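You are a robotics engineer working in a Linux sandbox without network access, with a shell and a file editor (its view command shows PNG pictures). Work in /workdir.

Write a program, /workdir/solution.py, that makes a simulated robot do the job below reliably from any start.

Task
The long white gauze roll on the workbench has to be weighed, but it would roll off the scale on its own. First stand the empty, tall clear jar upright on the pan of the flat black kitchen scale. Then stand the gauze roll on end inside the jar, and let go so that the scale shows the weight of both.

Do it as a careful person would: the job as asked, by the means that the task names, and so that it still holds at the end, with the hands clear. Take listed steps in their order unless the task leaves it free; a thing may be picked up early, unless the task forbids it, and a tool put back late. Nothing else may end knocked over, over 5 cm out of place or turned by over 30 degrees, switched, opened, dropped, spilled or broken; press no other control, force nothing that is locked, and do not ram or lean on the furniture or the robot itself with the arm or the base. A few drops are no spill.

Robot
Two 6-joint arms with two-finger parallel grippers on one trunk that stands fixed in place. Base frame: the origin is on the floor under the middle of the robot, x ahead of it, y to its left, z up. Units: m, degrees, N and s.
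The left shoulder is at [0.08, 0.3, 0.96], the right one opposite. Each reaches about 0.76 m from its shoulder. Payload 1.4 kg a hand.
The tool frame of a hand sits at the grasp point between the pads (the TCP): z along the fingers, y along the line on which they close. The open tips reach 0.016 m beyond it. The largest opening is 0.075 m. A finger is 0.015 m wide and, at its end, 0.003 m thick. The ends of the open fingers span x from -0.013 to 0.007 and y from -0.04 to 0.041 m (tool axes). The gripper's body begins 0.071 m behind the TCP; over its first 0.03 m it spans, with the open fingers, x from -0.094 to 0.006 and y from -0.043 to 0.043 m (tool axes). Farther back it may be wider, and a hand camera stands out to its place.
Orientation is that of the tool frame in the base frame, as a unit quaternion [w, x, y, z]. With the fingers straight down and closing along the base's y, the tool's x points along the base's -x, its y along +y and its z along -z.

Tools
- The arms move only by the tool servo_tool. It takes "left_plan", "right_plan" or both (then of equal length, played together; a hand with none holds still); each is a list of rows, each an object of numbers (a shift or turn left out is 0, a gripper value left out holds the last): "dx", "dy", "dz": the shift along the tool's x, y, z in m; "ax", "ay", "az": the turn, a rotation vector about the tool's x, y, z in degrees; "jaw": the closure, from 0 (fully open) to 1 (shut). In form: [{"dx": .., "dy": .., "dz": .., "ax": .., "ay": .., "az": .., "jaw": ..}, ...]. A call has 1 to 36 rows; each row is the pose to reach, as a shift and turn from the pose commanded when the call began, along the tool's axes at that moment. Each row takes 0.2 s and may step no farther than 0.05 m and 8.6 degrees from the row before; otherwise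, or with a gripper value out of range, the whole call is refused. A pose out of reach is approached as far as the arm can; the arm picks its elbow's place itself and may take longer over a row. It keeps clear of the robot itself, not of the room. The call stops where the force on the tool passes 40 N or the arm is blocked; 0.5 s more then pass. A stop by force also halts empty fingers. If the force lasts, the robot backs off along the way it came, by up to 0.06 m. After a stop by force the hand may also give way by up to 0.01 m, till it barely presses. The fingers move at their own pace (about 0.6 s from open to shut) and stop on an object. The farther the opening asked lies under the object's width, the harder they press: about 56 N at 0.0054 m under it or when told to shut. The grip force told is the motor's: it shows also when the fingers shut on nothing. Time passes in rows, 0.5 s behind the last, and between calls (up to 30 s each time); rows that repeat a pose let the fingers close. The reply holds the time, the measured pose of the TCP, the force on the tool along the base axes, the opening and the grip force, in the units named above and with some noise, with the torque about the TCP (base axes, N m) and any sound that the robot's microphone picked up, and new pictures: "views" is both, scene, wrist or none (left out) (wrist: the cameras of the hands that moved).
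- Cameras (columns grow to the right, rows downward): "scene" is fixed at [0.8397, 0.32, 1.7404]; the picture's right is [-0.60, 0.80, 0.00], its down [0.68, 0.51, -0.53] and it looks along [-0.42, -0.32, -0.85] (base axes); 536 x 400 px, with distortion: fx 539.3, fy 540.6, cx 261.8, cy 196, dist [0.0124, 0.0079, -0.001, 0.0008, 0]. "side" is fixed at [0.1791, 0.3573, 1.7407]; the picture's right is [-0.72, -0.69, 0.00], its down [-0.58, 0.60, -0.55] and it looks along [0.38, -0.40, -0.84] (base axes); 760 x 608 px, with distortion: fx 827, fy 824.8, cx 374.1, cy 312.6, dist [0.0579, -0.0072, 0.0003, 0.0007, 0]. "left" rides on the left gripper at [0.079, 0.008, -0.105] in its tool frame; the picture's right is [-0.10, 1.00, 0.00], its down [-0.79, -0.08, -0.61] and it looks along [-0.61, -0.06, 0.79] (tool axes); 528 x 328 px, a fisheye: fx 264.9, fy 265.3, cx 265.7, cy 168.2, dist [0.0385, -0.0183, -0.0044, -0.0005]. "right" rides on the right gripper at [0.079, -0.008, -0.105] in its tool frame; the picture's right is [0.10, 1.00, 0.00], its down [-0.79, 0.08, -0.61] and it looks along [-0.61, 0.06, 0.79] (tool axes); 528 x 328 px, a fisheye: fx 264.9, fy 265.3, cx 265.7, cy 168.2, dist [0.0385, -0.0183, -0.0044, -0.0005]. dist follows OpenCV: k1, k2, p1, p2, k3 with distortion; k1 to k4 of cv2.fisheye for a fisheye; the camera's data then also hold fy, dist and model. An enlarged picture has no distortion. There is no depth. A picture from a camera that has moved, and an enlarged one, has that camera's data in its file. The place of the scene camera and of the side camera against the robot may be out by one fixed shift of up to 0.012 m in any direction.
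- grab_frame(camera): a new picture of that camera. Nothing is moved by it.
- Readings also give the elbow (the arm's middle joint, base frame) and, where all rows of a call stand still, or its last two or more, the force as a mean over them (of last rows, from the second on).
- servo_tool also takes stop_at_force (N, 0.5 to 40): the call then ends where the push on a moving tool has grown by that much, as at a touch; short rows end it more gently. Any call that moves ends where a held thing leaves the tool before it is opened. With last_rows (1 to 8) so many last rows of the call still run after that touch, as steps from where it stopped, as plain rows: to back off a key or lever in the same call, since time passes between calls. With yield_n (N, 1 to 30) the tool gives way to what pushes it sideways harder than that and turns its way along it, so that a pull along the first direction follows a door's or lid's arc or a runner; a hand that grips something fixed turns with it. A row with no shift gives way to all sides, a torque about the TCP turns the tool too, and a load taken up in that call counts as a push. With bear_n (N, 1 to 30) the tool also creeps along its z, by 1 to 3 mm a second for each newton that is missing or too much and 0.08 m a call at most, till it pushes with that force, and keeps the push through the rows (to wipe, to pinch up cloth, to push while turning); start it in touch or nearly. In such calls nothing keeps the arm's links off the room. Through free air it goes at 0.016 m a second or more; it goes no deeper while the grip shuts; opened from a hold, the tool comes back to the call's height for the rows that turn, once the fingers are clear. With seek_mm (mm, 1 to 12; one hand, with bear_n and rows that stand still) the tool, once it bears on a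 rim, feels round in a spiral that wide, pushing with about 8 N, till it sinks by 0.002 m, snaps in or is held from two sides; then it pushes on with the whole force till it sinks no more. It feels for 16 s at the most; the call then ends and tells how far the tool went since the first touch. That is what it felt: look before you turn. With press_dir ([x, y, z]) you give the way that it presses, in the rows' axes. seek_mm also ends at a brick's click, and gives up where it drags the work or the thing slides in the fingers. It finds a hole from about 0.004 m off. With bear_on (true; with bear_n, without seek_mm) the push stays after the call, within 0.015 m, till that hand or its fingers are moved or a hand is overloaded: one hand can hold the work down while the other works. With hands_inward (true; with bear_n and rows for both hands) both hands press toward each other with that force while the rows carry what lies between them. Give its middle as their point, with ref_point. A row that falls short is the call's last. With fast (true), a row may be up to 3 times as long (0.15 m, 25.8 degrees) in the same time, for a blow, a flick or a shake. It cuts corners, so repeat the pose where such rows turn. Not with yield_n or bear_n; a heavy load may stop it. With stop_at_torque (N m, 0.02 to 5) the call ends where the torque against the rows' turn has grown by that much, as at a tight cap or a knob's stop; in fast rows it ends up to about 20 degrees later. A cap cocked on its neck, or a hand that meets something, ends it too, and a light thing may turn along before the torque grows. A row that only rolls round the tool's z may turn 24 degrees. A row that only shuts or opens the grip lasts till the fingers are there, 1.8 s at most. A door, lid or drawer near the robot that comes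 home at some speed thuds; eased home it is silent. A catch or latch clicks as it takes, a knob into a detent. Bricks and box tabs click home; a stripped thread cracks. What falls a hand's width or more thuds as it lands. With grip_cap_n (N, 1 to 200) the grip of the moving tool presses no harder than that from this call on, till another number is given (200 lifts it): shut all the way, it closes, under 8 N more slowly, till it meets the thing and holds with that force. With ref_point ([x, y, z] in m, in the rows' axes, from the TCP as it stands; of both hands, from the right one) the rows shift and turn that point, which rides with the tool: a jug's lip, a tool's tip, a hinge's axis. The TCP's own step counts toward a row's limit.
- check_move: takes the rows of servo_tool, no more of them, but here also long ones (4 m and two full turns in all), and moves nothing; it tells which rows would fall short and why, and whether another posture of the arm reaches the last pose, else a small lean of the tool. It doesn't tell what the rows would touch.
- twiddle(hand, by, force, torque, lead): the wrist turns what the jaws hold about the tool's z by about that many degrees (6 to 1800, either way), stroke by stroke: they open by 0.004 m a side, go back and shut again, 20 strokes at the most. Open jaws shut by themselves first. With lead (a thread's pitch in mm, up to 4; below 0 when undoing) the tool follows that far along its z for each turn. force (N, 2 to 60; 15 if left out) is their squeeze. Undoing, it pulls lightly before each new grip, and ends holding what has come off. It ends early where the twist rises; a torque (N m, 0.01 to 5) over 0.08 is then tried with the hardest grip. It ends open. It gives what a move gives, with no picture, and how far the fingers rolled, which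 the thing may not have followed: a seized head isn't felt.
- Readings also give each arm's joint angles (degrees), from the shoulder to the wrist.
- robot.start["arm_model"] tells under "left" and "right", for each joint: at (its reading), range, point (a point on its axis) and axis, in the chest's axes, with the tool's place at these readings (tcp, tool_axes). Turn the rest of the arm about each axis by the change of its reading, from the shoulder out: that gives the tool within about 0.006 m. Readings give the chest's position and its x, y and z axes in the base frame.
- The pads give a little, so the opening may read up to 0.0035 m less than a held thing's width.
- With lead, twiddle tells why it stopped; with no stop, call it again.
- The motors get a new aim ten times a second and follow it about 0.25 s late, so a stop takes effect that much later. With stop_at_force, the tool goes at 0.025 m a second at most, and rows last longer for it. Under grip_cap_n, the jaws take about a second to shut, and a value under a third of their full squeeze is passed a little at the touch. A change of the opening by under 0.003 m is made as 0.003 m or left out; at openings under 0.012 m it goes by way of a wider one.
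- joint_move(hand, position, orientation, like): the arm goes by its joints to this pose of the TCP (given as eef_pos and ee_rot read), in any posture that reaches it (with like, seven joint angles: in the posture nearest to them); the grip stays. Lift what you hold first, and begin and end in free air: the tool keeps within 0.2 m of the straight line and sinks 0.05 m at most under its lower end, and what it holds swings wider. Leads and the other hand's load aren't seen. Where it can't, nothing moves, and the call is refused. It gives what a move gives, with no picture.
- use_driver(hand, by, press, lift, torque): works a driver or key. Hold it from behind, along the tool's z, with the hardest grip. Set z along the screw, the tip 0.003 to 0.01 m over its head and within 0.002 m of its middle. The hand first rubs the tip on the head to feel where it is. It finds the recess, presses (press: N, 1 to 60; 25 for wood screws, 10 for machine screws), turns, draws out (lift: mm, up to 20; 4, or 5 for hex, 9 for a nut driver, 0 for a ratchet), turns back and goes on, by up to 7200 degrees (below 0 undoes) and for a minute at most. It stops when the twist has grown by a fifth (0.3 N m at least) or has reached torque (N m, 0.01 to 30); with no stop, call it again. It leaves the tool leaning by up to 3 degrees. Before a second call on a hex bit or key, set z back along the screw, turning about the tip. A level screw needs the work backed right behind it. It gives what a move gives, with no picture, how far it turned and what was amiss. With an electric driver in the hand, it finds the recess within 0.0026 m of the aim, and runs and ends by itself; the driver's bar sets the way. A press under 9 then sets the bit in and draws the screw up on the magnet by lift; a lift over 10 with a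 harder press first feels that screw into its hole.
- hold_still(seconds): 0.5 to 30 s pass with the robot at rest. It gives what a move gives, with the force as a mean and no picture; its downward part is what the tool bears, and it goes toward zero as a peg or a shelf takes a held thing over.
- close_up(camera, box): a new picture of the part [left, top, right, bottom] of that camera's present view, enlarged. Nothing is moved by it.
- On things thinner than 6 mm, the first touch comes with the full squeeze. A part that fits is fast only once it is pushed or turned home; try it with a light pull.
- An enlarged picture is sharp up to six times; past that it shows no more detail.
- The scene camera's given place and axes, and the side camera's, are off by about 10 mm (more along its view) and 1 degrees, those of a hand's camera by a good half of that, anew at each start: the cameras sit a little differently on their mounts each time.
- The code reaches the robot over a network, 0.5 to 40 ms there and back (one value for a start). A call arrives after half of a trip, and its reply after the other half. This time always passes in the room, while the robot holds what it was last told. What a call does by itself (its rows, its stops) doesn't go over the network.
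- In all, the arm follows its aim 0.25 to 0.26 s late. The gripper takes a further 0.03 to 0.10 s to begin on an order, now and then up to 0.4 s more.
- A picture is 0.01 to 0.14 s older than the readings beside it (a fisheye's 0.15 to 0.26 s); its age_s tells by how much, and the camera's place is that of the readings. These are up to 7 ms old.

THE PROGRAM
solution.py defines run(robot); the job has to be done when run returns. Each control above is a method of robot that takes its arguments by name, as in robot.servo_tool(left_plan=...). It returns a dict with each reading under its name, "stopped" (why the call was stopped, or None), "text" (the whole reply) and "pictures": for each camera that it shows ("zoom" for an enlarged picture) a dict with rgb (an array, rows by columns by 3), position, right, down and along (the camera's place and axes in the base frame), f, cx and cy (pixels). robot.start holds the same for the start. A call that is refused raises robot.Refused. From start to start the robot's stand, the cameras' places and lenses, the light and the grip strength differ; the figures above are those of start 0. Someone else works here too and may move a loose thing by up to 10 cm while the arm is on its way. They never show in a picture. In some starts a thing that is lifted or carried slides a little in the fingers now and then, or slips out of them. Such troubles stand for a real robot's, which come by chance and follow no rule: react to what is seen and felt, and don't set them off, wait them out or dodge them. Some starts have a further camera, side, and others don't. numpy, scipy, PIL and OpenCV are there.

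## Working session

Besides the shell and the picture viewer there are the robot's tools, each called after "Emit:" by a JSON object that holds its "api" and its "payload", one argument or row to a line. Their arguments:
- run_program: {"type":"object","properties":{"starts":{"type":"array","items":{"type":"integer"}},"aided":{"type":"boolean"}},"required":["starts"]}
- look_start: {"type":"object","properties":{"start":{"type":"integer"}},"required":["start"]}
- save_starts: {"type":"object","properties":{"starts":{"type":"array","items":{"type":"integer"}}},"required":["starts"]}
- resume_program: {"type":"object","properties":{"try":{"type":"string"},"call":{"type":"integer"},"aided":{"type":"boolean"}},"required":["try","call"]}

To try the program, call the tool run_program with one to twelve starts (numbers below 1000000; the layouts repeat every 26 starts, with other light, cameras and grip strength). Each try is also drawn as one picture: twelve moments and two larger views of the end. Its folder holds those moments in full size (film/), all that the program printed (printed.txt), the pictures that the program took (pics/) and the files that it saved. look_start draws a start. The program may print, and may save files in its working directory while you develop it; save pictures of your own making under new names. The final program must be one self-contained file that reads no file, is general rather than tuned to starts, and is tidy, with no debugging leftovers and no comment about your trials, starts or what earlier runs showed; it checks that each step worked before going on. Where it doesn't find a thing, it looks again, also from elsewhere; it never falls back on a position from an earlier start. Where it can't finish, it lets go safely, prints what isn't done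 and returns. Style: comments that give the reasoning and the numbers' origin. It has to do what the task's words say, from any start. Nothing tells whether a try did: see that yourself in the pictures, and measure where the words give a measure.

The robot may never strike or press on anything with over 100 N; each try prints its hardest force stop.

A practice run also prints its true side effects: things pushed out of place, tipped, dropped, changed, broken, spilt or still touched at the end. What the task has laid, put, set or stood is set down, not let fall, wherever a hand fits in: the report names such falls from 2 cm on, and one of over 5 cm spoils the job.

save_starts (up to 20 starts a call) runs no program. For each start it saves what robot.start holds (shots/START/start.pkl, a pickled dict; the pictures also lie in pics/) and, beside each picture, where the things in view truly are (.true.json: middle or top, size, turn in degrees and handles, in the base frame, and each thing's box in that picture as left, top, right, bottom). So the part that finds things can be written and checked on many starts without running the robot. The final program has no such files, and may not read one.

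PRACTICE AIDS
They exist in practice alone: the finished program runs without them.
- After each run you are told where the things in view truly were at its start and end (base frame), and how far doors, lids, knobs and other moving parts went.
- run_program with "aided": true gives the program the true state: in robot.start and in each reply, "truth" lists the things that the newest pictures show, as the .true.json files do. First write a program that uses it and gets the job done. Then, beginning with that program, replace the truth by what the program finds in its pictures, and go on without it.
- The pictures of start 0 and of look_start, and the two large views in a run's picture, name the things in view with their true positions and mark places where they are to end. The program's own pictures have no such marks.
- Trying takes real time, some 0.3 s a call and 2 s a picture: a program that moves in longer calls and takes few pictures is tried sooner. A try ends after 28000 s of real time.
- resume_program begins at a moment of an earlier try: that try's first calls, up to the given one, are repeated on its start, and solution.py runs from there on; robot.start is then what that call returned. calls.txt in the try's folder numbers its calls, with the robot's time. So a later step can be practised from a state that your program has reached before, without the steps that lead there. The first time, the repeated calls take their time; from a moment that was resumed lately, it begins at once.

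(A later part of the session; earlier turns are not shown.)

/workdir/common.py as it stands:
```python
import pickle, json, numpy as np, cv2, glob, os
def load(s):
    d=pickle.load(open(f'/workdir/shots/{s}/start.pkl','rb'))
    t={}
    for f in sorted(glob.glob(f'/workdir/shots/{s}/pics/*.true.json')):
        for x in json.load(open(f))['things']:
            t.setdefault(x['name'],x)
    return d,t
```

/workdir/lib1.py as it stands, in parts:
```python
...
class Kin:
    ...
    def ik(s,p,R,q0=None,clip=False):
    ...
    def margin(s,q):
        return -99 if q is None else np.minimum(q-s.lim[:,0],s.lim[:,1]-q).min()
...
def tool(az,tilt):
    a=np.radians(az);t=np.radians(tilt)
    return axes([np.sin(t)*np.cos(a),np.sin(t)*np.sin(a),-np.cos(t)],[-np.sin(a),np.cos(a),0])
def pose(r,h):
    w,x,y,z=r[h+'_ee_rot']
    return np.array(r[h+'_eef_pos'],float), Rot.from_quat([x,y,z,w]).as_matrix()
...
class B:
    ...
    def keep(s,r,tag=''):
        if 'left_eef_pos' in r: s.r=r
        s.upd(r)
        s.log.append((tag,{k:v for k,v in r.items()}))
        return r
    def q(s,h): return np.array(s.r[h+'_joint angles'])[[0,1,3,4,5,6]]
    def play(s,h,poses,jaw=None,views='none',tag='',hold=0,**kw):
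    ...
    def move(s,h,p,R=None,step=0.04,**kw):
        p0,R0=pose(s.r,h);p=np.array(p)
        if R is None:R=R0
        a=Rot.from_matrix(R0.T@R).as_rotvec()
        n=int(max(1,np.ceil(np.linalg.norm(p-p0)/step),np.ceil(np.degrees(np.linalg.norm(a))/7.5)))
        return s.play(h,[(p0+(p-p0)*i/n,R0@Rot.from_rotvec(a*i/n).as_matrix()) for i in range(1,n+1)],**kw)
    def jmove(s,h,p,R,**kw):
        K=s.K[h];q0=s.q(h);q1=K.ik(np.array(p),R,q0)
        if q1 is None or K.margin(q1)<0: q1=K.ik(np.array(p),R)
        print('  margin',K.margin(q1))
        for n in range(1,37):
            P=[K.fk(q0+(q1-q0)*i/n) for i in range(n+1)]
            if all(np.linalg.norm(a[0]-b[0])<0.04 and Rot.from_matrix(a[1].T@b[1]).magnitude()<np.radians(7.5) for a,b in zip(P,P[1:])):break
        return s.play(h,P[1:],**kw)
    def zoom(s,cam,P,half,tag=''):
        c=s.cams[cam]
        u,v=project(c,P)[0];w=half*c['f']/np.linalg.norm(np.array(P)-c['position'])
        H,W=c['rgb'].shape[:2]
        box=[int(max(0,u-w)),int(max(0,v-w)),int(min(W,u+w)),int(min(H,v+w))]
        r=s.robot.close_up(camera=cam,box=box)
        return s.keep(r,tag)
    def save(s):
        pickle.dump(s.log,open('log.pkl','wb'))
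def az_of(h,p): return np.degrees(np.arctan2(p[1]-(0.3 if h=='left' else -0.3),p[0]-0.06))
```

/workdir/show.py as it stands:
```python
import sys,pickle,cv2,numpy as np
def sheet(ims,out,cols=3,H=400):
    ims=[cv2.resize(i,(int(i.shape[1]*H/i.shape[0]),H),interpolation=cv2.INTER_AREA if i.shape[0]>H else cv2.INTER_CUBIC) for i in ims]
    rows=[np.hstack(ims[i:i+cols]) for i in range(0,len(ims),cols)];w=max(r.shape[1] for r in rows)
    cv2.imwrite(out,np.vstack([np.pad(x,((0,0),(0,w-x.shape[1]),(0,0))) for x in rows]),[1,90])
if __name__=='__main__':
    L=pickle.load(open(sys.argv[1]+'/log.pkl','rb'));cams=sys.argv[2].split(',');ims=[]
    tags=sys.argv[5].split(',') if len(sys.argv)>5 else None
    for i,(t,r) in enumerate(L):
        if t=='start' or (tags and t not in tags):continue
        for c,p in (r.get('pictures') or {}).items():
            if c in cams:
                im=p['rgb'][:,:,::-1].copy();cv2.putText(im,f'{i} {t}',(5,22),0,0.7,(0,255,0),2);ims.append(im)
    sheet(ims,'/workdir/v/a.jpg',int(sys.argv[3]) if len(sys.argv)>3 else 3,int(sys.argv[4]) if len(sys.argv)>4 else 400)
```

Emit:
{"api": "run_program", "payload": {
  "starts": [3],
  "aided": true
}}

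```text
start 3: the program ran to its end; ended at 10 s after 14 calls; force stops 0; side effects: clear jar is still touched; picture: runs/004_start3/film.png
truly, at the start (base frame, m): clear jar middle [0.59, 0.181, 0.906], turned -147.0 degrees; kitchen scale pan top [0.598, 0.002, 0.838], turned 133.0 degrees; gauze roll middle [0.519, -0.206, 0.833], turned -80.0 degrees; steel comb middle [0.464, -0.221, 0.823], turned -112.0 degrees; tape roll middle [0.375, -0.121, 0.845], turned -118.0 degrees; alcohol bottle middle [0.306, -0.121, 0.894], turned 178.0 degrees; pink tub middle [0.514, 0.104, 0.872], turned -147.0 degrees; red spatula middle [0.516, 0.102, 0.874], turned -147.0 degrees; thin flex middle [0.361, -0.041, 0.812]; dryer nozzle middle [0.436, -0.012, 0.849], turned -110.0 degrees; kitchen scale tare button middle [0.637, 0.113, 0.839], slid to -0.0 (shut 0.0, open 0.002); old receipt middle [0.667, -0.15, 0.82], its own corners [[0.605, -0.109, 0.82], [0.61, -0.198, 0.82], [0.73, -0.192, 0.82], [0.725, -0.102, 0.82]], 100% lying open; black flex middle [0.719, -0.362, 0.853]; mauve rag middle [0.715, -0.428, 0.827], its own corners [[0.627, -0.361, 0.824], [0.657, -0.524, 0.821], [0.805, -0.468, 0.824], [0.78, -0.348, 0.823]], 81% lying open; pin brush middle [0.731, -0.268, 0.836], turned -72.0 degrees; black transformer middle [0.489, 0.044, 0.662], turned -137.0 degrees
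truly, at the end (base frame, m): clear jar middle [0.582, 0.18, 0.932], turned -150.0 degrees; kitchen scale pan top [0.598, 0.002, 0.838], turned 133.0 degrees; gauze roll middle [0.519, -0.206, 0.833], turned -80.0 degrees; steel comb middle [0.464, -0.221, 0.823], turned -112.0 degrees; tape roll middle [0.375, -0.121, 0.845], turned -118.0 degrees; alcohol bottle middle [0.306, -0.121, 0.894], turned 178.0 degrees; red spatula middle [0.516, 0.102, 0.874], turned -147.0 degrees; magenta tub middle [0.751, 0.171, 0.898], turned -137.0 degrees; pink tub middle [0.514, 0.104, 0.872], turned -147.0 degrees; kitchen scale tare button middle [0.637, 0.113, 0.839], slid to -0.0 (shut 0.0, open 0.002); thin flex middle [0.361, -0.041, 0.812]; kitchen scale middle [0.611, 0.014, 0.829], turned 133.0 degrees; dryer nozzle middle [0.436, -0.012, 0.849], turned -110.0 degrees; old receipt middle [0.667, -0.15, 0.82], its own corners [[0.605, -0.109, 0.82], [0.61, -0.198, 0.82], [0.73, -0.192, 0.82], [0.725, -0.102, 0.82]], 100% lying open; black flex middle [0.719, -0.362, 0.853]; mauve rag middle [0.715, -0.428, 0.827], its own corners [[0.627, -0.361, 0.824], [0.657, -0.524, 0.821], [0.805, -0.468, 0.824], [0.78, -0.348, 0.823]], 81% lying open
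truly, parts that move: kitchen scale tare button slides from 0 (shut) to 2 (open) mm: -0 at the start, -0 to -0 on the way, -0 at the end
up left err [-0.4  1.8 -4. ] [-0.2  0.5  0.1] stop None F [3.9, -1.2, 1.8] q [-0.5, 2.7, 0.0, 92.9, 70.0, 89.7, -0.4] open 0.0749 0.1 t 1.4 []
  margin 3.3621118223486093
look1 left err [-3.  -3.7  5.5] [ 0.2 -0.6 -0.2] stop None F [4.9, -1.4, 6.2] q [13.4, 29.1, 0.0, 40.3, 85.0, 90.5, 0.3] open 0.0749 0.0 t 3.0 []
  margin 16.74180936131134
look2 left err [ 0.7 -0.1 -0.1] [-0.1  0.2  0.4] stop None F [-9.2, 0.9, -5.6] q [12.6, 35.8, 0.0, 42.6, 71.7, 90.0, 0.4] open 0.0749 0.1 t 4.0 []
  margin 59.803056617816075
pre1 left err [ 4.4  0.7 -3. ] [ 0.4  0.2 -0.1] stop None F [8.3, -2.6, 3.8] q [6.3, 11.7, 0.0, 88.6, 28.1, 85.1, -4.3] open 0.038 0.0 t 5.1 []
pre2 left err [-4.9  2.6  1.6] [ 0.1  0.3 -0.1] stop None F [-7.0, 0.8, -2.6] q [6.6, 16.6, 0.0, 88.2, 23.7, 85.2, -3.8] open 0.038 0.0 t 5.8 []
in left err [-0.9  0.1  1.9] [-0.2 -0.3 -0.4] stop None F [-3.6, 0.8, -1.0] q [7.2, 24.9, 0.0, 86.1, 17.0, 85.3, -3.5] open 0.038 0.1 t 7.3 []
close left err [ 1.6 -0.3  1.3] [ 0.1 -0.4  0.5] stop None F [-5.1, 1.2, 0.2] q [7.3, 24.9, 0.0, 86.1, 16.5, 85.7, -3.3] open 0.0036 50.5 t 9.1 []
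{'name': 'clear jar', 'centre': [0.589, 0.179, 0.907], 'size': [0.104, 0.099, 0.172], 'yaw': -150.0, 'tilt': 1, 'foot_top_z': [0.82, 0.994]}
lift left err [ -2.8   1.1 -11.1] [0.1 1.9 0.1] stop None F [-9.7, 2.1, -5.5] q [7.2, 25.5, 0.0, 77.8, 26.6, 85.7, -3.3] open 0.0036 50.8 t 10.4 []
{'name': 'clear jar', 'centre': [0.582, 0.18, 0.932], 'size': [0.104, 0.099, 0.172], 'yaw': -150.0, 'tilt': 2, 'foot_top_z': [0.843, 1.021]}
```

```bash
cd /workdir; python3 show.py runs/004_start3 left 3 380; cp v/a.jpg v/b.jpg; python3 show.py runs/004_start3 zoom 3 400
```

```text
(no output)
```

View /workdir/v/b.jpg

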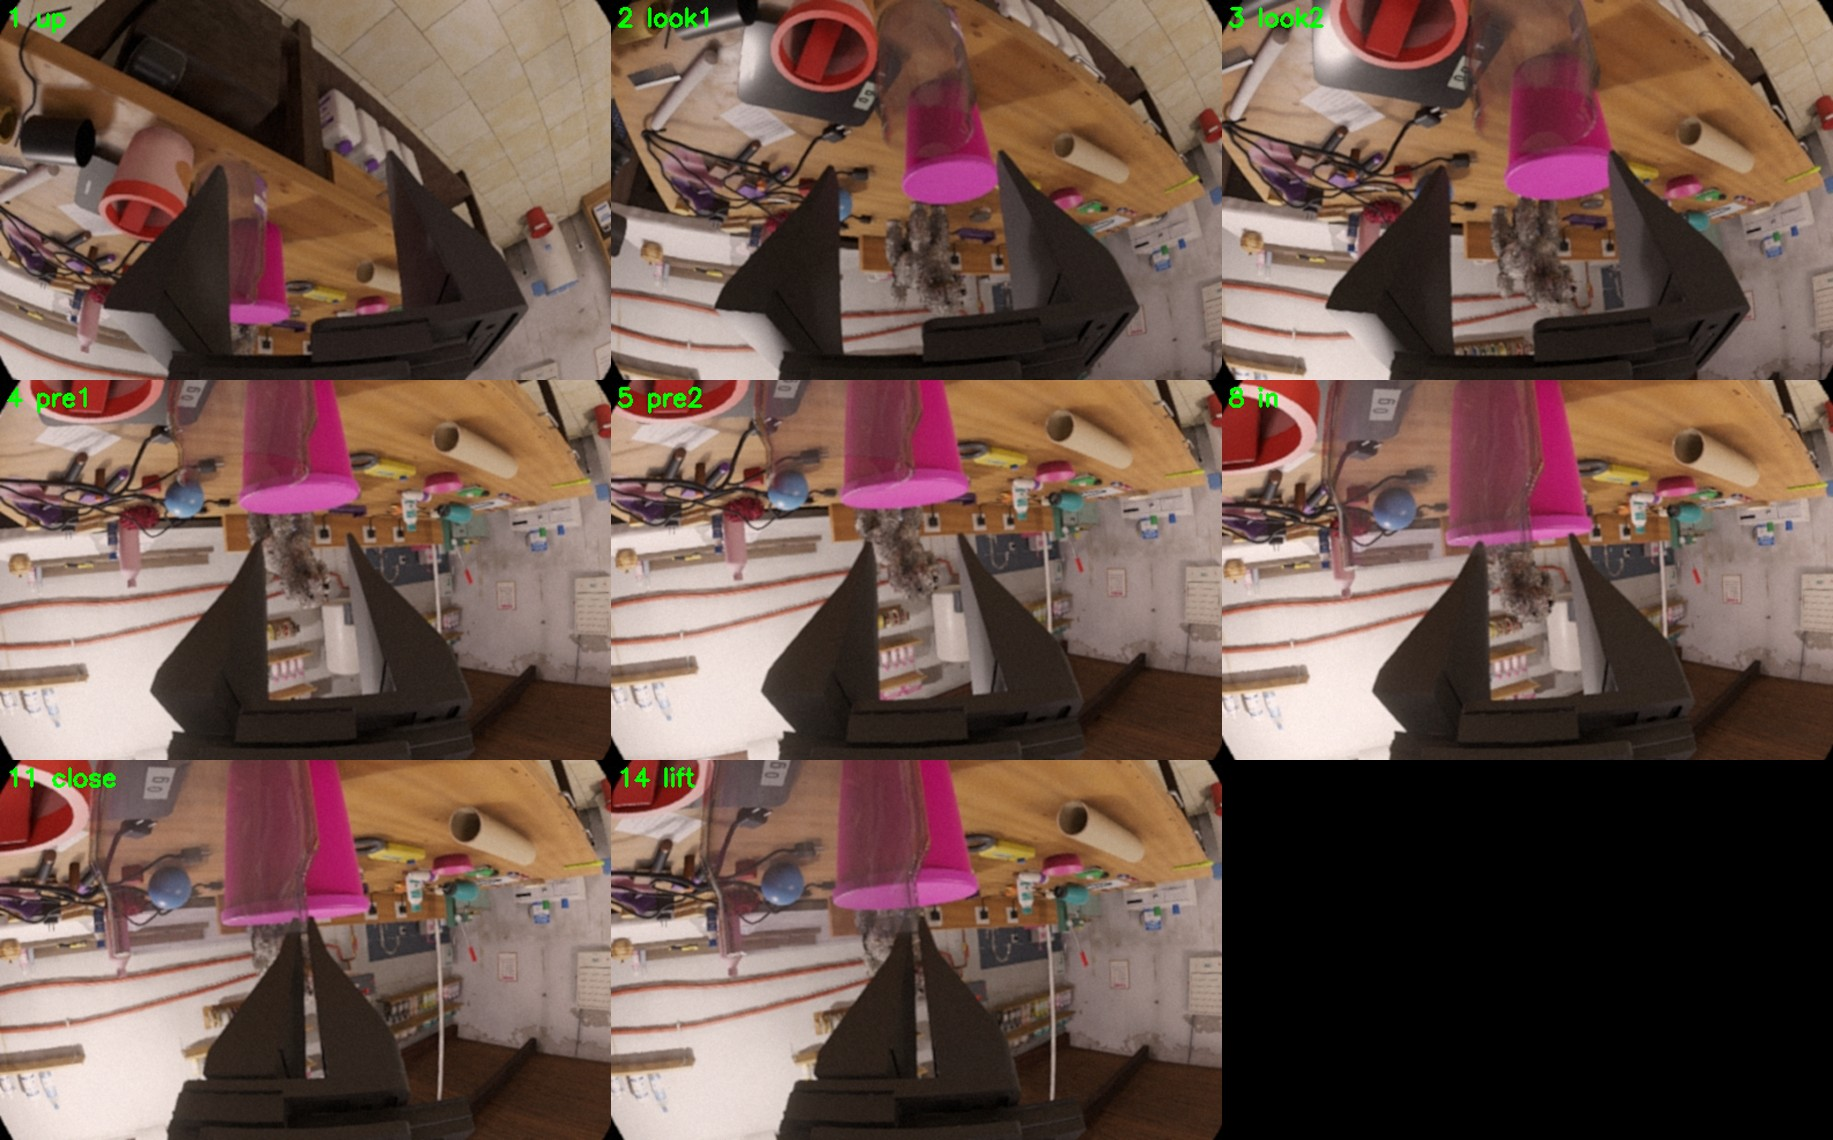

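View /workdir/v/a.jpg

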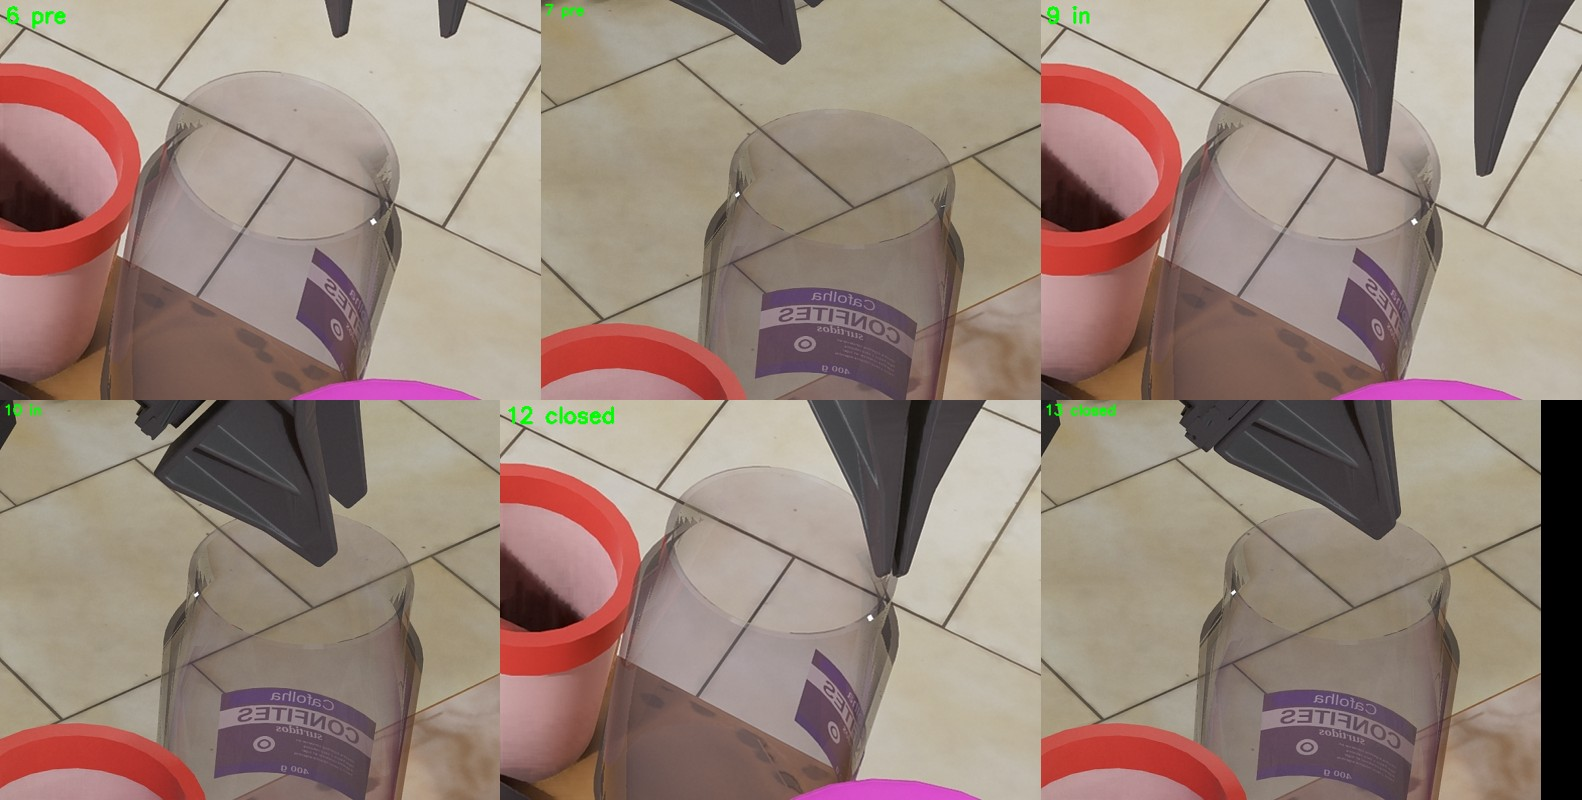

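```bash
cd /workdir; cat > geo.py <<'E'
import numpy as np,cv2
from scipy.spatial.transform import Rotation as Rot
from scipy.optimize import least_squares
def camR(c):
    M=np.array([c['right'],c['down'],c['along']],float);u,_,v=np.linalg.svd(M);return u@v
def projq(c,q):
    fx=c['f'];fy=c.get('fy',fx);d=c.get('dist')
    if c.get('model')=='fisheye':
        r=np.hypot(q[...,0],q[...,1])+1e-12;t=np.arctan2(r,q[...,2]);t2=t*t
        s=t*(1+t2*(d[0]+t2*(d[1]+t2*(d[2]+t2*d[3]))))/r;x=q[...,0]*s;y=q[...,1]*s
    else:
        x=q[...,0]/q[...,2];y=q[...,1]/q[...,2]
        if d is not None:
            r2=x*x+y*y;k=1+r2*(d[0]+r2*(d[1]+r2*d[4]))
            x,y=x*k+2*d[2]*x*y+d[3]*(r2+2*x*x),y*k+d[2]*(r2+2*y*y)+2*d[3]*x*y
    return np.stack([x*fx+c['cx'],y*fy+c['cy']],-1)
def proj(c,P,x=None):
    R=camR(c);p=np.array(c['position'],float)
    if x is not None: p=p+x[:3];R=R@Rot.from_rotvec(x[3:6]).as_matrix().T
    return projq(c,(np.asarray(P,float)-p)@R.T)
def obb(t):
    s=np.array(t['size'])/2;R=Rot.from_euler('z',t['yaw'],degrees=True).as_matrix()
    return np.array(t['centre'])+np.array([[a,b,c] for a in(-1,1) for b in(-1,1) for c in(-1,1)])*s@R.T
def fitbox(c,things,verbose=False):
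    H,W=c['rgb'].shape[:2];items=[]
    for t in things:
        if 'size' in t and 'centre' in t and t.get('tilt',9)<=0 and 'box' in t:
            b=np.array(t['box'],float);ok=np.array([b[0]>1,b[1]>1,b[2]<W-2,b[3]<H-2])
            items.append((t['name'],obb(t),b,ok))
    def res(x):
        o=[]
        for n,P,b,ok in items:
            uv=proj(c,P,x);o.append((np.r_[uv.min(0),uv.max(0)]-b)*ok)
        return np.concatenate(o)
    s=least_squares(res,np.zeros(6),loss='soft_l1',f_scale=1.0,x_scale=0.01)
    if verbose:
        for (n,*_),r in zip(items,s.fun.reshape(-1,4)):print('   ',n,r.round(1))
    return s.x,np.median(np.abs(s.fun[s.fun!=0])),len(items)
E
python3 -c "
from common import *;from geo import *
for s in [3]:
  d,t=load(s)
  for cam in ['scene','side','left','right']:
    th=json.load(open(f'shots/{s}/pics/000_{cam}.true.json'))['things']
    x,e,n=fitbox(d['pictures'][cam],th,True);print(cam,(x[:3]*1000).round(1),np.degrees(x[3:]).round(2),e,n)
L=pickle.load(open('runs/004_start3/log.pkl','rb'))
print(L[2][1]['truth'][0], L[6][1]['truth'][0])
"; ls runs/004_start3/pics
```

```text
    clear jar [-19.7   0.1   0.6   0.4]
    steel comb [11.9 -0.3  9.6  1. ]
    tape roll [ 3.9 -5.5 -0.4  1. ]
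    alcohol bottle [-2.2 -4.8  0.3  4.7]
    pink tub [-14.9  -1.5  -0.4   2.4]
    dryer nozzle [ 1.1 -5.2 -3.   0.4]
scene [-111.1 -107.3  186. ] [  1.88 -11.38  -5.31] 1.8496113600443778 6
    clear jar [-17.   -5.2   5.8   0.8]
    steel comb [  0.1 -33.5  23.9  -0.4]
    tape roll [-21.5   0.2   8.2  30. ]
    alcohol bottle [-14.4 -29.3  38.1  36.2]
    pink tub [-9.2 -1.1  2.4  4.5]
    dryer nozzle [4.9 0.8 0.3 5.3]
    pin brush [-25.9  -8.2 -18.2  -0. ]
side [-76.3 140.5 177.3] [-12.38  -2.13  -3.14] 8.19341786342801 7
    clear jar [ 0.1  0.1 -5.5  0. ]
    steel comb [ -0.  -16.2  17.6  10.6]
    tape roll [ -0.  -14.1  -0.2  11.7]
    pink tub [ 1.2 -3.3  0.7 -0. ]
    dryer nozzle [-0.  -3.9 -5.6  8.2]
    pin brush [ 0.  -1.4 19.3  0.4]
    black transformer [-12.    0.1   0.   20.9]
left [ -6.1  19.1 -23.2] [-1.37 -3.41  0.41] 3.9064771141409267 7
    clear jar [17.   1.5  0.  -0. ]
    steel comb [ 0.3 -4.3  6.9 14.8]
    tape roll [-6.8 -0.3 -0.8  1.7]
    alcohol bottle [0.8 0.  0.  0.3]
    pink tub [ -0.4 -10.8   0.   -0.7]
    dryer nozzle [-11.3  -5.7  -0.    2.8]
right [ 44.2 -17.8  21.3] [ 4.15 12.81  1.98] 2.275030530577112 6
{'name': 'clear jar', 'centre': [0.59, 0.181, 0.906], 'size': [0.104, 0.099, 0.172], 'yaw': -147.0, 'tilt': 0, 'foot_top_z': [0.82, 0.992]} {'name': 'clear jar', 'centre': [0.59, 0.181, 0.906], 'size': [0.104, 0.099, 0.172], 'yaw': -147.0, 'tilt': 0, 'foot_top_z': [0.82, 0.992]}
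000_left.json
000_left.png
000_right.json
000_right.png
000_scene.json
000_scene.png
000_side.json
000_side.png
001_left.json
001_left.png
002_left.json
002_left.png
003_left.json
003_left.png
004_left.json
004_left.png
006_left.json
006_left.png
007_zoom.json
007_zoom.png
008_zoom.json
008_zoom.png
009_left.json
009_left.png
010_zoom.json
010_zoom.png
011_zoom.json
011_zoom.png
012_left.json
012_left.png
013_zoom.json
013_zoom.png
014_zoom.json
014_zoom.png
015_left.json
015_left.png
015_scene.json
015_scene.png
```

```bash
cd /workdir; cat geo.py | sed -n '1,/^def obb/p' | head -n -1 > geo0.py; cat lib1.py geo0.py > solution.py; cat >> solution.py <<'E'
Z=np.array([0,0,1.])
def run(robot):
    b=B(robot)
    try: go(b)
    finally: b.save()
def hzoom(b,h,P,half,tag):
    c=b.r['pictures'][h];u,v=proj(c,P);w=half*c['f']/np.linalg.norm(np.array(P)-c['position'])
    H,W=c['rgb'].shape[:2]
    box=[int(max(0,u-w)),int(max(0,v-w)),int(min(W,u+w)),int(min(H,v+w))]
    try: b.keep(b.robot.close_up(camera=h,box=box),tag)
    except b.robot.Refused as e: print(e)
def state(b,tag):
    b.keep(b.robot.grab_frame(camera='scene'),tag)
    print('##',tag,b.r['clock'],{k[:6]:(b.T[k].get('centre') or b.T[k].get('top'),b.T[k].get('yaw'),b.T[k].get('tilt')) for k in('clear jar','gauze roll','kitchen scale pan')})
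def go(b):
    T=b.T;h='left'
    C=lambda n:np.array(T[n].get('centre') or T[n]['top'])
    J=C('clear jar');G=C('gauze roll');S=C('kitchen scale pan')
    b.zoom('scene',J,0.16,'jar0');b.zoom('scene',S,0.16,'scale0')
    b.move(h,[0.36,0.3,1.02],tool(0,15),tag='up')
    state(b,'s1');J=C('clear jar')
    az=az_of(h,J);u=np.array([np.cos(np.radians(az)),np.sin(np.radians(az)),0])
    top=np.array([J[0],J[1],0.992])
    b.jmove(h,top-0.10*u+0.07*Z,tool(az,25),tag='look1',views='wrist');hzoom(b,h,top-0.03*Z,0.09,'look1')
    b.jmove(h,top-0.05*u+0.06*Z,tool(az,40),tag='look2',views='wrist');hzoom(b,h,top-0.02*Z,0.08,'look2')
    state(b,'s2');J=C('clear jar');top=np.array([J[0],J[1],0.992])
    az=az_of(h,J)+8;R=tool(az,55);g=top+0.041*R[:,1]-0.012*Z
    b.jmove(h,g-0.03*R[:,2]+0.03*Z,R,tag='pre',views='wrist',jaw=0.4);hzoom(b,h,top-0.01*Z,0.08,'pre')
    state(b,'s3');J=C('clear jar');top=np.array([J[0],J[1],0.992]);g=top+0.041*R[:,1]-0.012*Z
    b.move(h,g,R,step=0.015,tag='in',views='wrist')
    b.move(h,pose(b.r,h)[0],tag='close',jaw=1.0,hold=4)
    b.zoom('scene',J,0.16,'jar1')
    if b.r['left_opening']>0.002:
        b.move(h,g+0.05*Z,R,step=0.015,tag='lift',views='wrist')
        state(b,'s4');S=C('kitchen scale pan');J=C('clear jar')
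        p0,R0=pose(b.r,h);off=R0.T@(J-p0)
        via=(C('pink tub')*0.56+0.44*C('magenta tub')) if 'magenta tub' in T else (J+S)/2+[0.04,0,0]
        a2=az_of(h,S)+8;P=[]
        pts=[J,np.r_[via[:2],J[2]],np.r_[S[:2],J[2]]]
        for i,t in enumerate(np.linspace(0,2,13)[1:]):
            k=min(int(t),1);c=pts[k]+(pts[k+1]-pts[k])*(t-k);Ri=Rot.from_euler('z',(a2-az)*t/2,degrees=True).as_matrix()@R0
            P.append((c-Ri@off,Ri))
        b.play(h,P,tag='carry',views='wrist')
        state(b,'s5');b.zoom('scene',S+0.08*Z,0.16,'jar2')
        p=pose(b.r,h)[0]
        b.move(h,p-Z*(T['clear jar']['foot_top_z'][0]-0.838+0.02),step=0.006,stop_at_force=10,tag='down')
        state(b,'s6')
    p,R=pose(b.r,h)
    b.move(h,p,tag='open',jaw=0.5,hold=3)
    b.move(h,p-0.05*R[:,2]+0.02*Z,step=0.02,tag='out',views='wrist')
    b.jmove(h,[0.42,0.25,1.12],tool(-30,50),tag='away',views='wrist')
    state(b,'s7');b.zoom('scene',S+0.08*Z,0.16,'jar3')
    h='right'
    b.move(h,[0.40,-0.3,0.97],tool(0,10),tag='up',views='wrist')
    def grasp():
        G=C('gauze roll');y=np.radians(T['gauze roll']['yaw']);d=np.array([np.cos(y),np.sin(y),0]);d*=np.sign(d[1])
        g=G-0.085*d;out=np.cross(d,Z)
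        for lean in range(0,50,3):
            z=-Z*np.cos(np.radians(lean))+out*np.sin(np.radians(lean));R=np.column_stack([d,np.cross(z,d),z])
            if min(b.K[h].margin(b.K[h].ik(g+k*Z-k*0.5*out,R)) for k in(0,0.06))>10:break
        print('lean',lean)
        return g,R,d,out
    g,R,d,out=grasp()
    b.jmove(h,g+0.08*Z-0.04*out,R,tag='rpre',views='wrist',jaw=0.3)
    state(b,'s8');g,R,d,out=grasp()
    b.move(h,g-0.04*R[:,2],R,tag='rpre2',views='wrist')
    b.move(h,g+0.003*Z,R,step=0.008,tag='rin',views='wrist',stop_at_force=15)
    b.zoom('scene',g,0.08,'rin')
    b.move(h,pose(b.r,h)[0],tag='rclose',jaw=1.0,hold=4,views='wrist')
    b.move(h,g+0.06*Z-0.02*out,R,step=0.02,tag='rlift',views='wrist')
    state(b,'s9')
    if b.r['right_opening']<0.01:return
    p0,R0=pose(b.r,h);tip=p0+0.2*R0[:,0];tip1=tip-0.08*d;R1=tool(az_of(h,tip1),90);a=Rot.from_matrix(R1@R0.T).as_rotvec();P=[]
    for t in np.linspace(0,1,21)[1:]:
        Ri=Rot.from_rotvec(a*t).as_matrix()@R0;P.append((tip+(tip1-tip)*t-0.2*Ri[:,0],Ri))
    print([int(b.K[h].margin(b.K[h].ik(*x))) for x in P])
    b.play(h,P,tag='rup',views='wrist')
    state(b,'s10');J=C('clear jar')
    p=pose(b.r,h)[0];b.move(h,[p[0],p[1],1.24],R1,tag='rhigh')
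    state(b,'s11');off=C('gauze roll')-pose(b.r,h)[0];print('off',off)
    R2=tool(az_of(h,J),90)
    b.move(h,[J[0]-off[0],J[1]-off[1],1.24],R2,tag='rover',views='wrist')
    state(b,'s12');b.zoom('scene',J+0.1*Z,0.16,'over');b.keep(b.robot.grab_frame(camera='left'),'over')
    p=pose(b.r,h)[0]
    b.move(h,p-Z*(T['gauze roll']['foot_top_z'][0]-0.838+0.015),step=0.01,stop_at_force=12,tag='rdown',views='wrist')
    state(b,'s13');b.zoom('scene',J,0.16,'down')
    p,R=pose(b.r,h)
    b.move(h,p,tag='ropen',jaw=0.0,hold=3)
    b.move(h,p-0.08*R[:,2]+0.02*Z,step=0.02,tag='rout',views='wrist')
    state(b,'s14');b.zoom('scene',J,0.16,'end')
E
```

```text
(no output)
```

Emit:
{"api": "run_program", "payload": {
  "starts": [3],
  "aided": true
}}

```text
start 3: the program ran to its end; ended at 37 s after 44 calls; force stops 0; side effects: none; picture: runs/005_start3/film.png
truly, at the start (base frame, m): clear jar middle [0.59, 0.181, 0.906], turned -147.0 degrees; kitchen scale pan top [0.598, 0.002, 0.838], turned 133.0 degrees; gauze roll middle [0.519, -0.206, 0.833], turned -80.0 degrees; steel comb middle [0.464, -0.221, 0.823], turned -112.0 degrees; tape roll middle [0.375, -0.121, 0.845], turned -118.0 degrees; alcohol bottle middle [0.306, -0.121, 0.894], turned 178.0 degrees; pink tub middle [0.514, 0.104, 0.872], turned -147.0 degrees; red spatula middle [0.516, 0.102, 0.874], turned -147.0 degrees; thin flex middle [0.361, -0.041, 0.812]; dryer nozzle middle [0.436, -0.012, 0.849], turned -110.0 degrees; kitchen scale tare button middle [0.637, 0.113, 0.839], slid to -0.0 (shut 0.0, open 0.002); old receipt middle [0.667, -0.15, 0.82], its own corners [[0.605, -0.109, 0.82], [0.61, -0.198, 0.82], [0.73, -0.192, 0.82], [0.725, -0.102, 0.82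]], 100% lying open; black flex middle [0.719, -0.362, 0.853]; mauve rag middle [0.715, -0.428, 0.827], its own corners [[0.627, -0.361, 0.824], [0.657, -0.524, 0.821], [0.805, -0.468, 0.824], [0.78, -0.348, 0.823]], 81% lying open; pin brush middle [0.731, -0.268, 0.836], turned -72.0 degrees; black transformer middle [0.489, 0.044, 0.662], turned -137.0 degrees
truly, at the end (base frame, m): clear jar middle [0.59, 0.181, 0.906], turned -148.0 degrees; kitchen scale pan top [0.598, 0.002, 0.838], turned 133.0 degrees; gauze roll middle [0.649, 0.125, 0.939], turned 27.0 degrees; red spatula middle [0.516, 0.102, 0.874], turned -147.0 degrees; pink tub middle [0.514, 0.104, 0.872], turned -147.0 degrees; dryer nozzle middle [0.436, -0.012, 0.849], turned -110.0 degrees; kitchen scale tare button middle [0.637, 0.113, 0.839], slid to -0.0 (shut 0.0, open 0.002); magenta tub middle [0.751, 0.171, 0.898], turned -137.0 degrees; kitchen scale middle [0.611, 0.014, 0.829], turned 133.0 degrees; thin flex middle [0.361, -0.041, 0.812]
truly, parts that move: kitchen scale tare button slides from 0 (shut) to 2 (open) mm: -0 at the start, -0 to -0 on the way, -0 at the end
err [-0.3  0.4 -1.3] [0.1 0.1 0. ] stop None F [0.2, -1.1, 1.9] q [-4.0, 54.1, 0.0, 57.6, 67.8, 90.1, 76.3] open 0.0254 51.3 t 22.0 []
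rlift right err [ -1.3   2.3 -12.3] [-0.   1.1 -0.3] stop None F [11.2, 1.0, 0.8] q [-4.2, 47.6, 0.0, 60.1, 73.5, 90.1, 76.0] open 0.0254 50.7 t 23.3 []
## s9 23.3 {'clear ': ([0.59, 0.181, 0.906], -148.0, 0), 'gauze ': ([0.502, -0.203, 0.873], -82.0, 1), 'kitche': ([0.598, 0.002, 0.838], 133.0, None)}
[16, 19, 22, 26, 31, 36, 41, 46, 52, 58, 65, 71, 74, 71, 66, 60, 55, 50, 45, 39]
rup right err [-0.6 -1.8  1.7] [ 0.3  0.7 -0.2] stop None F [4.8, 1.1, 1.7] q [16.2, -9.7, 0.0, 134.5, -34.2, 90.0, 0.5] open 0.0254 50.9 t 27.9 []
## s10 27.9 {'clear ': ([0.59, 0.181, 0.906], -148.0, 0), 'gauze ': ([0.493, -0.169, 0.997], -76.0, 90), 'kitche': ([0.598, 0.002, 0.838], 133.0, None)}
rhigh right err [-8.1  1.7  1.4] [ 0.2 -0.5  0.8] stop None F [-2.9, -2.8, -5.3] q [16.5, -13.4, 0.0, 101.9, 0.9, 89.4, 0.0] open 0.0254 51.0 t 29.2 []
## s11 29.2 {'clear ': ([0.59, 0.181, 0.906], -148.0, 0), 'gauze ': ([0.486, -0.167, 1.156], -113.0, 91), 'kitche': ([0.598, 0.002, 0.838], 133.0, None)}
off [ 0.0015  0.0056 -0.0854]
rover right err [-13.9 -62.    5.1] [ 0.1 -0.6 -4.5] stop None F [3.5, 1.6, 0.9] q [39.2, 49.0, 0.0, 17.3, 23.2, 91.4, -0.4] open 0.0251 51.0 t 31.7 ['right hand out of reach, approached as far as the arm can: row 9 (row 9: the arm is stretched; short by 0.023 m and 2.0 degrees)']
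## s12 31.7 {'clear ': ([0.59, 0.181, 0.906], -148.0, 0), 'gauze ': ([0.576, 0.124, 1.16], -101.0, 91), 'kitche': ([0.598, 0.002, 0.838], 133.0, None)}
rdown right err [  5.    3.4 192.5] [-1.  1. -0.] stop stopped in row 2 (right hand): the force on the tool changed by as much as was asked; the commanded pose now lies on the row's line, as far along as the tool got F [-6.5, -4.5, -5.4] q [39.1, 45.0, 0.0, 29.4, 16.5, 91.4, -0.4] open 0.0251 51.2 t 33.1 []
## s13 33.1 {'clear ': ([0.59, 0.181, 0.906], -148.0, 0), 'gauze ': ([0.578, 0.125, 1.134], -26.0, 89), 'kitche': ([0.598, 0.002, 0.838], 133.0, None)}
ropen right err [ 0.2 -0.1 -1.1] [ 0.   0.1 -0.1] stop None F [-1.3, -1.3, -2.2] q [39.1, 45.0, 0.0, 29.6, 16.4, 91.4, -0.4] open 0.0746 0.1 t 35.8 []
rout right err [ 3.8  2.3 -9.1] [-0.5  0.6  0.3] stop None F [8.4, 5.9, 6.5] q [39.3, 20.5, 0.0, 65.0, 6.3, 91.4, -0.4] open 0.0746 0.0 t 37.3 []
## s14 37.3 {'clear ': ([0.59, 0.181, 0.906], -148.0, 0), 'gauze ': ([0.649, 0.125, 0.939], 27.0, 76), 'kitche': ([0.598, 0.002, 0.838], 133.0, None)}
```

```bash
cd /workdir; head -24 runs/005_start3/printed.txt | cut -c1-220; python3 show.py runs/005_start3 zoom,right 4 330 look1,look2,pre,jar1,rin,rpre,rpre2,rlift,rup,rover
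```

```text
up left err [-1.2  1.7 -4.3] [0.1 0.7 0. ] stop None F [0.2, -0.1, -1.7] q [-0.3, 2.7, 0.0, 92.9, 70.1, 90.0, -0.3] open 0.0749 0.1 t 1.4 []
## s1 1.4 {'clear ': ([0.59, 0.181, 0.906], -147.0, 0), 'gauze ': ([0.519, -0.206, 0.833], -80.0, 9), 'kitche': ([0.598, 0.002, 0.838], 133.0, None)}
  margin 10.476463230519215
look1 left err [-3.8 -2.9  6.3] [-0.4 -0.6 -0.1] stop None F [-9.4, 2.8, -7.9] q [13.0, 29.7, 0.0, 47.0, 77.5, 89.8, 0.3] open 0.0749 0.1 t 3.0 []
  margin 37.122379430786204
look2 left err [ 6.5 -3.5 -9.7] [ 0.1  1.1 -0.2] stop None F [7.7, -2.7, 2.6] q [12.9, 26.8, 0.0, 62.9, 51.4, 90.0, 0.1] open 0.0749 0.1 t 4.0 []
## s2 4.0 {'clear ': ([0.59, 0.181, 0.906], -147.0, 0), 'gauze ': ([0.519, -0.206, 0.833], -80.0, 9), 'kitche': ([0.598, 0.002, 0.838], 133.0, None)}
  margin 69.58667933776734
pre left err [-0.9  2.8  5.5] [ 0.1 -0.3 -0.2] stop None F [6.7, -1.6, 3.2] q [9.2, 15.0, 0.0, 90.9, 18.8, 93.6, 2.4] open 0.0449 0.0 t 5.2 []
## s3 5.2 {'clear ': ([0.59, 0.181, 0.906], -147.0, 0), 'gauze ': ([0.519, -0.206, 0.833], -80.0, 9), 'kitche': ([0.598, 0.002, 0.838], 133.0, None)}
in left err [-0.9  0.3 11.1] [-0.  -1.4 -0.1] stop None F [-0.3, -0.3, 2.2] q [9.3, 21.0, 0.0, 93.3, 9.4, 93.7, 2.4] open 0.0449 0.0 t 6.6 []
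close left err [ 0.3  0.5 -0.3] [ 0.  -0.3  0.2] stop None F [0.0, 0.1, 2.5] q [9.3, 21.0, 0.0, 93.4, 9.2, 93.9, 2.5] open 0.0017 51.3 t 8.5 []
open left err [-0.7  0.  -1.2] [0.1 0.4 0.2] stop None F [-2.3, 1.2, 0.1] q [9.3, 21.0, 0.0, 93.4, 9.5, 94.1, 2.5] open 0.038 0.1 t 10.1 []
out left err [ 5.6  1.7 -7.6] [0.1 0.6 0.1] stop None F [5.2, -0.9, 0.5] q [9.5, 12.5, 0.0, 94.7, 17.3, 94.3, 2.6] open 0.038 0.0 t 11.4 []
  margin 36.71544163236474
away left err [-2.3 -0.8 -0.8] [-0.2  0.5  0.6] stop None F [1.8, -1.8, 0.5] q [0.3, -7.8, 0.0, 90.5, 51.6, 68.0, -19.6] open 0.038 0.1 t 13.0 []
## s7 13.0 {'clear ': ([0.59, 0.181, 0.906], -148.0, 0), 'gauze ': ([0.519, -0.206, 0.833], -80.0, 9), 'kitche': ([0.598, 0.002, 0.838], 133.0, None)}
up right err [-1.  -2.3 -3.4] [ 0.2  0.8 -0.1] stop None F [-1.1, 0.4, -3.5] q [-0.5, 15.7, 0.0, 88.8, 66.3, 89.7, -0.3] open 0.0749 0.0 t 14.2 []
lean 0
  margin 13.396596857390179
rpre right err [-0.8  4.1  6.8] [-0.1 -1.1  0.7] stop None F [-11.3, 0.9, -2.4] q [-4.7, 39.1, 0.0, 65.7, 74.1, 90.0, 74.6] open 0.0531 0.1 t 17.0 []
## s8 17.0 {'clear ': ([0.59, 0.181, 0.906], -148.0, 0), 'gauze ': ([0.519, -0.206, 0.833], -80.0, 9), 'kitche': ([0.598, 0.002, 0.838], 133.0, None)}
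lean 0
rpre2 right err [ 0.5 -3.7  1.4] [-0.1 -0.1 -0.5] stop None F [-11.4, -0.5, -1.4] q [-4.4, 52.8, 0.0, 52.0, 75.1, 90.1, 76.2] open 0.0531 0.0 t 17.9 []
```

View /workdir/v/a.jpg

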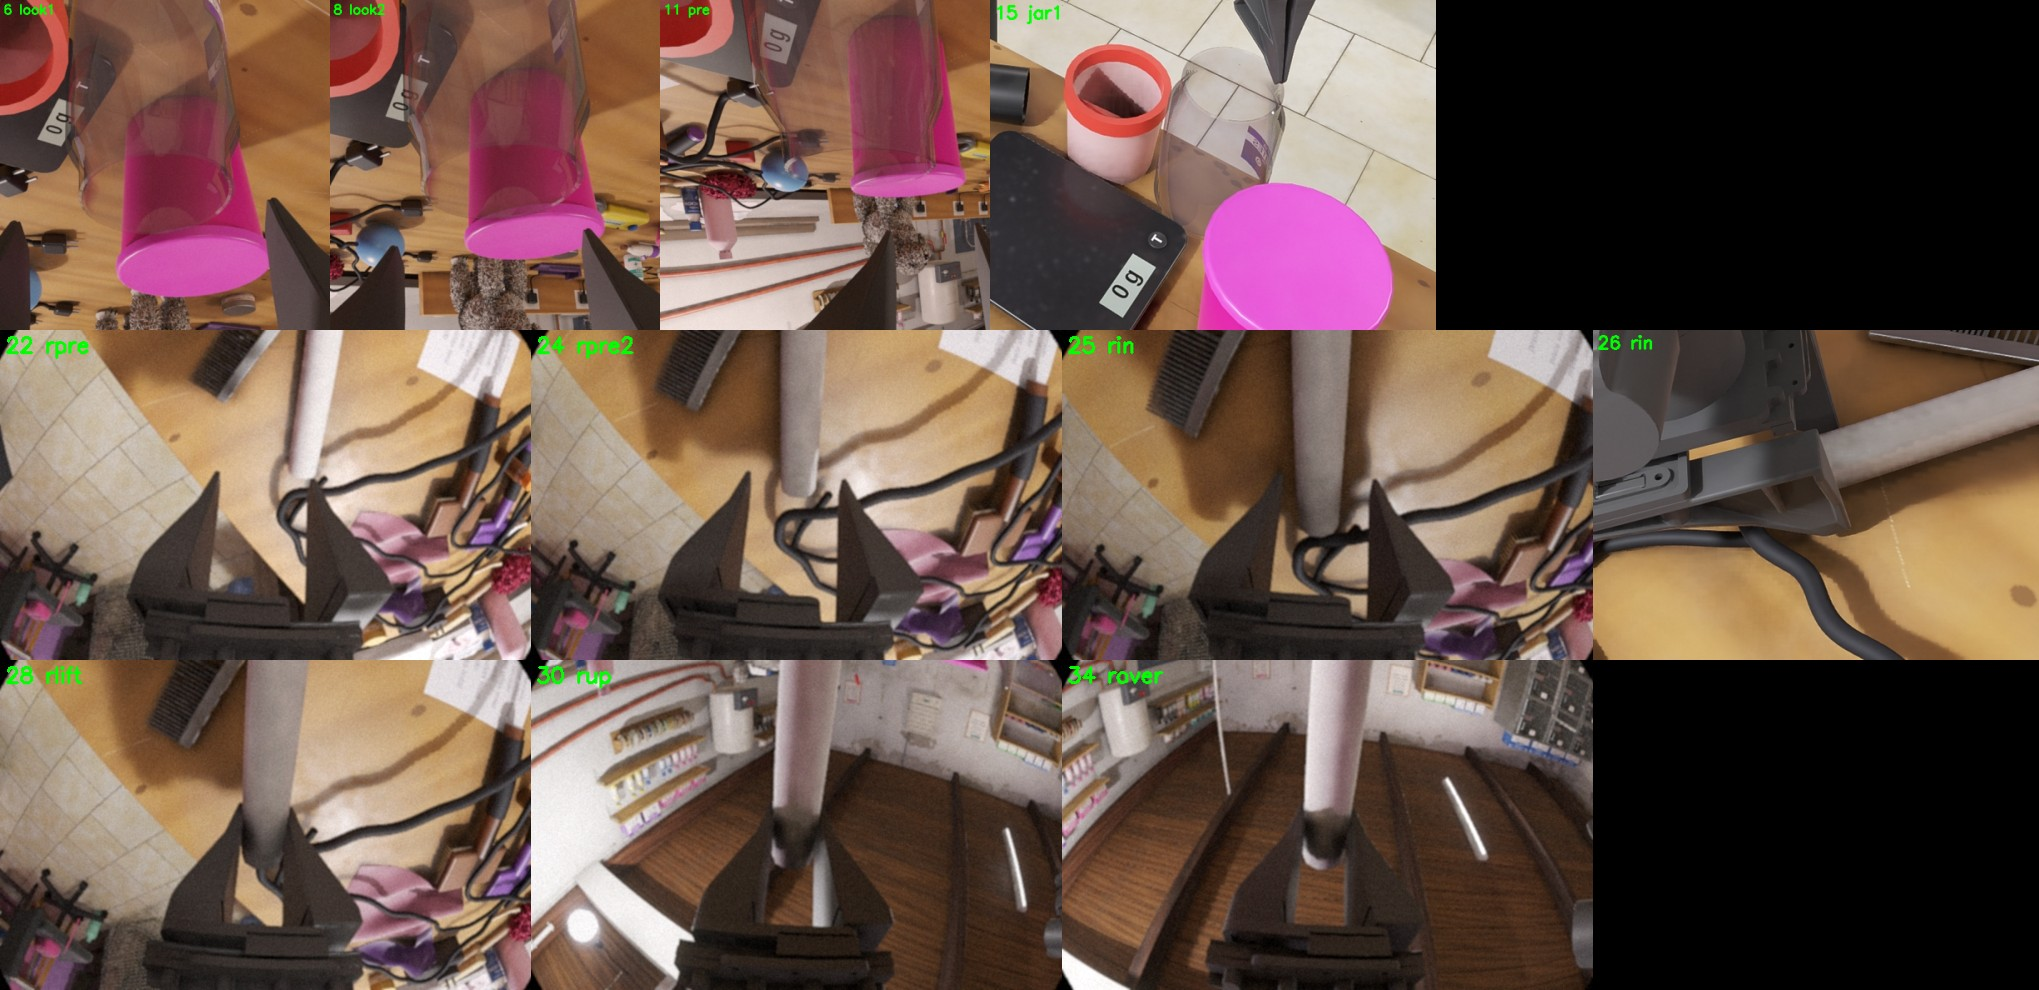

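```bash
cd /workdir; python3 - <<'E'
s=open('lib1.py').read()
s=s.replace("    def jmove(","""    def settle(s,h,p,R,tol=0.0025,tag='',n=4):
        for i in range(n):
            p1,R1=pose(s.r,h)
            if np.linalg.norm(p1-p)<tol and Rot.from_matrix(R1.T@R).magnitude()<0.025:break
            s.move(h,p,R,tag='  settle')
    def jmove(""")
open('lib1.py','w').write(s)
s=open('solution.py').read()
s=s[s.index('Z=np.array([0,0,1.])\ndef run'):]
s=s.replace("b.move(h,g,R,step=0.015,tag='in',views='wrist')","b.move(h,g,R,step=0.015,tag='in0');b.settle(h,g,R);b.keep(b.robot.grab_frame(camera=h),'in')")
s=s.replace("top+0.041*R[:,1]-0.012*Z","top+0.041*R[:,1]-0.012*Z-0.004*R[:,2]")
s=s.replace("    if b.r['left_opening']>0.002:","    if True:")
s=s.replace("""        b.move(h,p-Z*(T['clear jar']['foot_top_z'][0]-0.838+0.02),step=0.006,stop_at_force=10,tag='down')""",
"""        gap=T['clear jar']['foot_top_z'][0]-0.838
        if gap<0: gap=-0.01
        b.move(h,p-Z*(gap-0.002),step=0.01,tag='down0');state(b,'s5b')
        for k in range(3):
            r=b.move(h,pose(b.r,h)[0]-Z*0.008,step=0.004,stop_at_force=6,tag='down');state(b,'s5c')
            if r['stopped']:break""")
s=s.replace("    h='right'\n","    h='right'\n    if np.linalg.norm((C('clear jar')-C('kitchen scale pan'))[:2])>0.05:return\n")
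s=s.replace("""    b.move(h,p-Z*(T['gauze roll']['foot_top_z'][0]-0.838+0.015),step=0.01,stop_at_force=12,tag='rdown',views='wrist')
""","""    off=C('gauze roll')-p;goal=np.r_[(C('clear jar')-off)[:2],p[2]];b.settle(h,goal,R2)
    gap=T['gauze roll']['foot_top_z'][0]-0.841
    b.move(h,goal-Z*(gap-0.012),R2,step=0.02,tag='rdown0',views='wrist');state(b,'s12b')
    for k in range(4):
        r=b.move(h,pose(b.r,h)[0]-Z*0.01,step=0.004,stop_at_force=5,tag='rdown');state(b,'s12c')
        if r['stopped']:break
""")
s=s.replace("b.T[k].get('tilt'))","b.T[k].get('tilt'),b.T[k].get('foot_top_z',[0])[0])")
open('aid1.py','w').write(s)
E
cat lib1.py geo0.py aid1.py > solution.py
```

```text
(no output)
```

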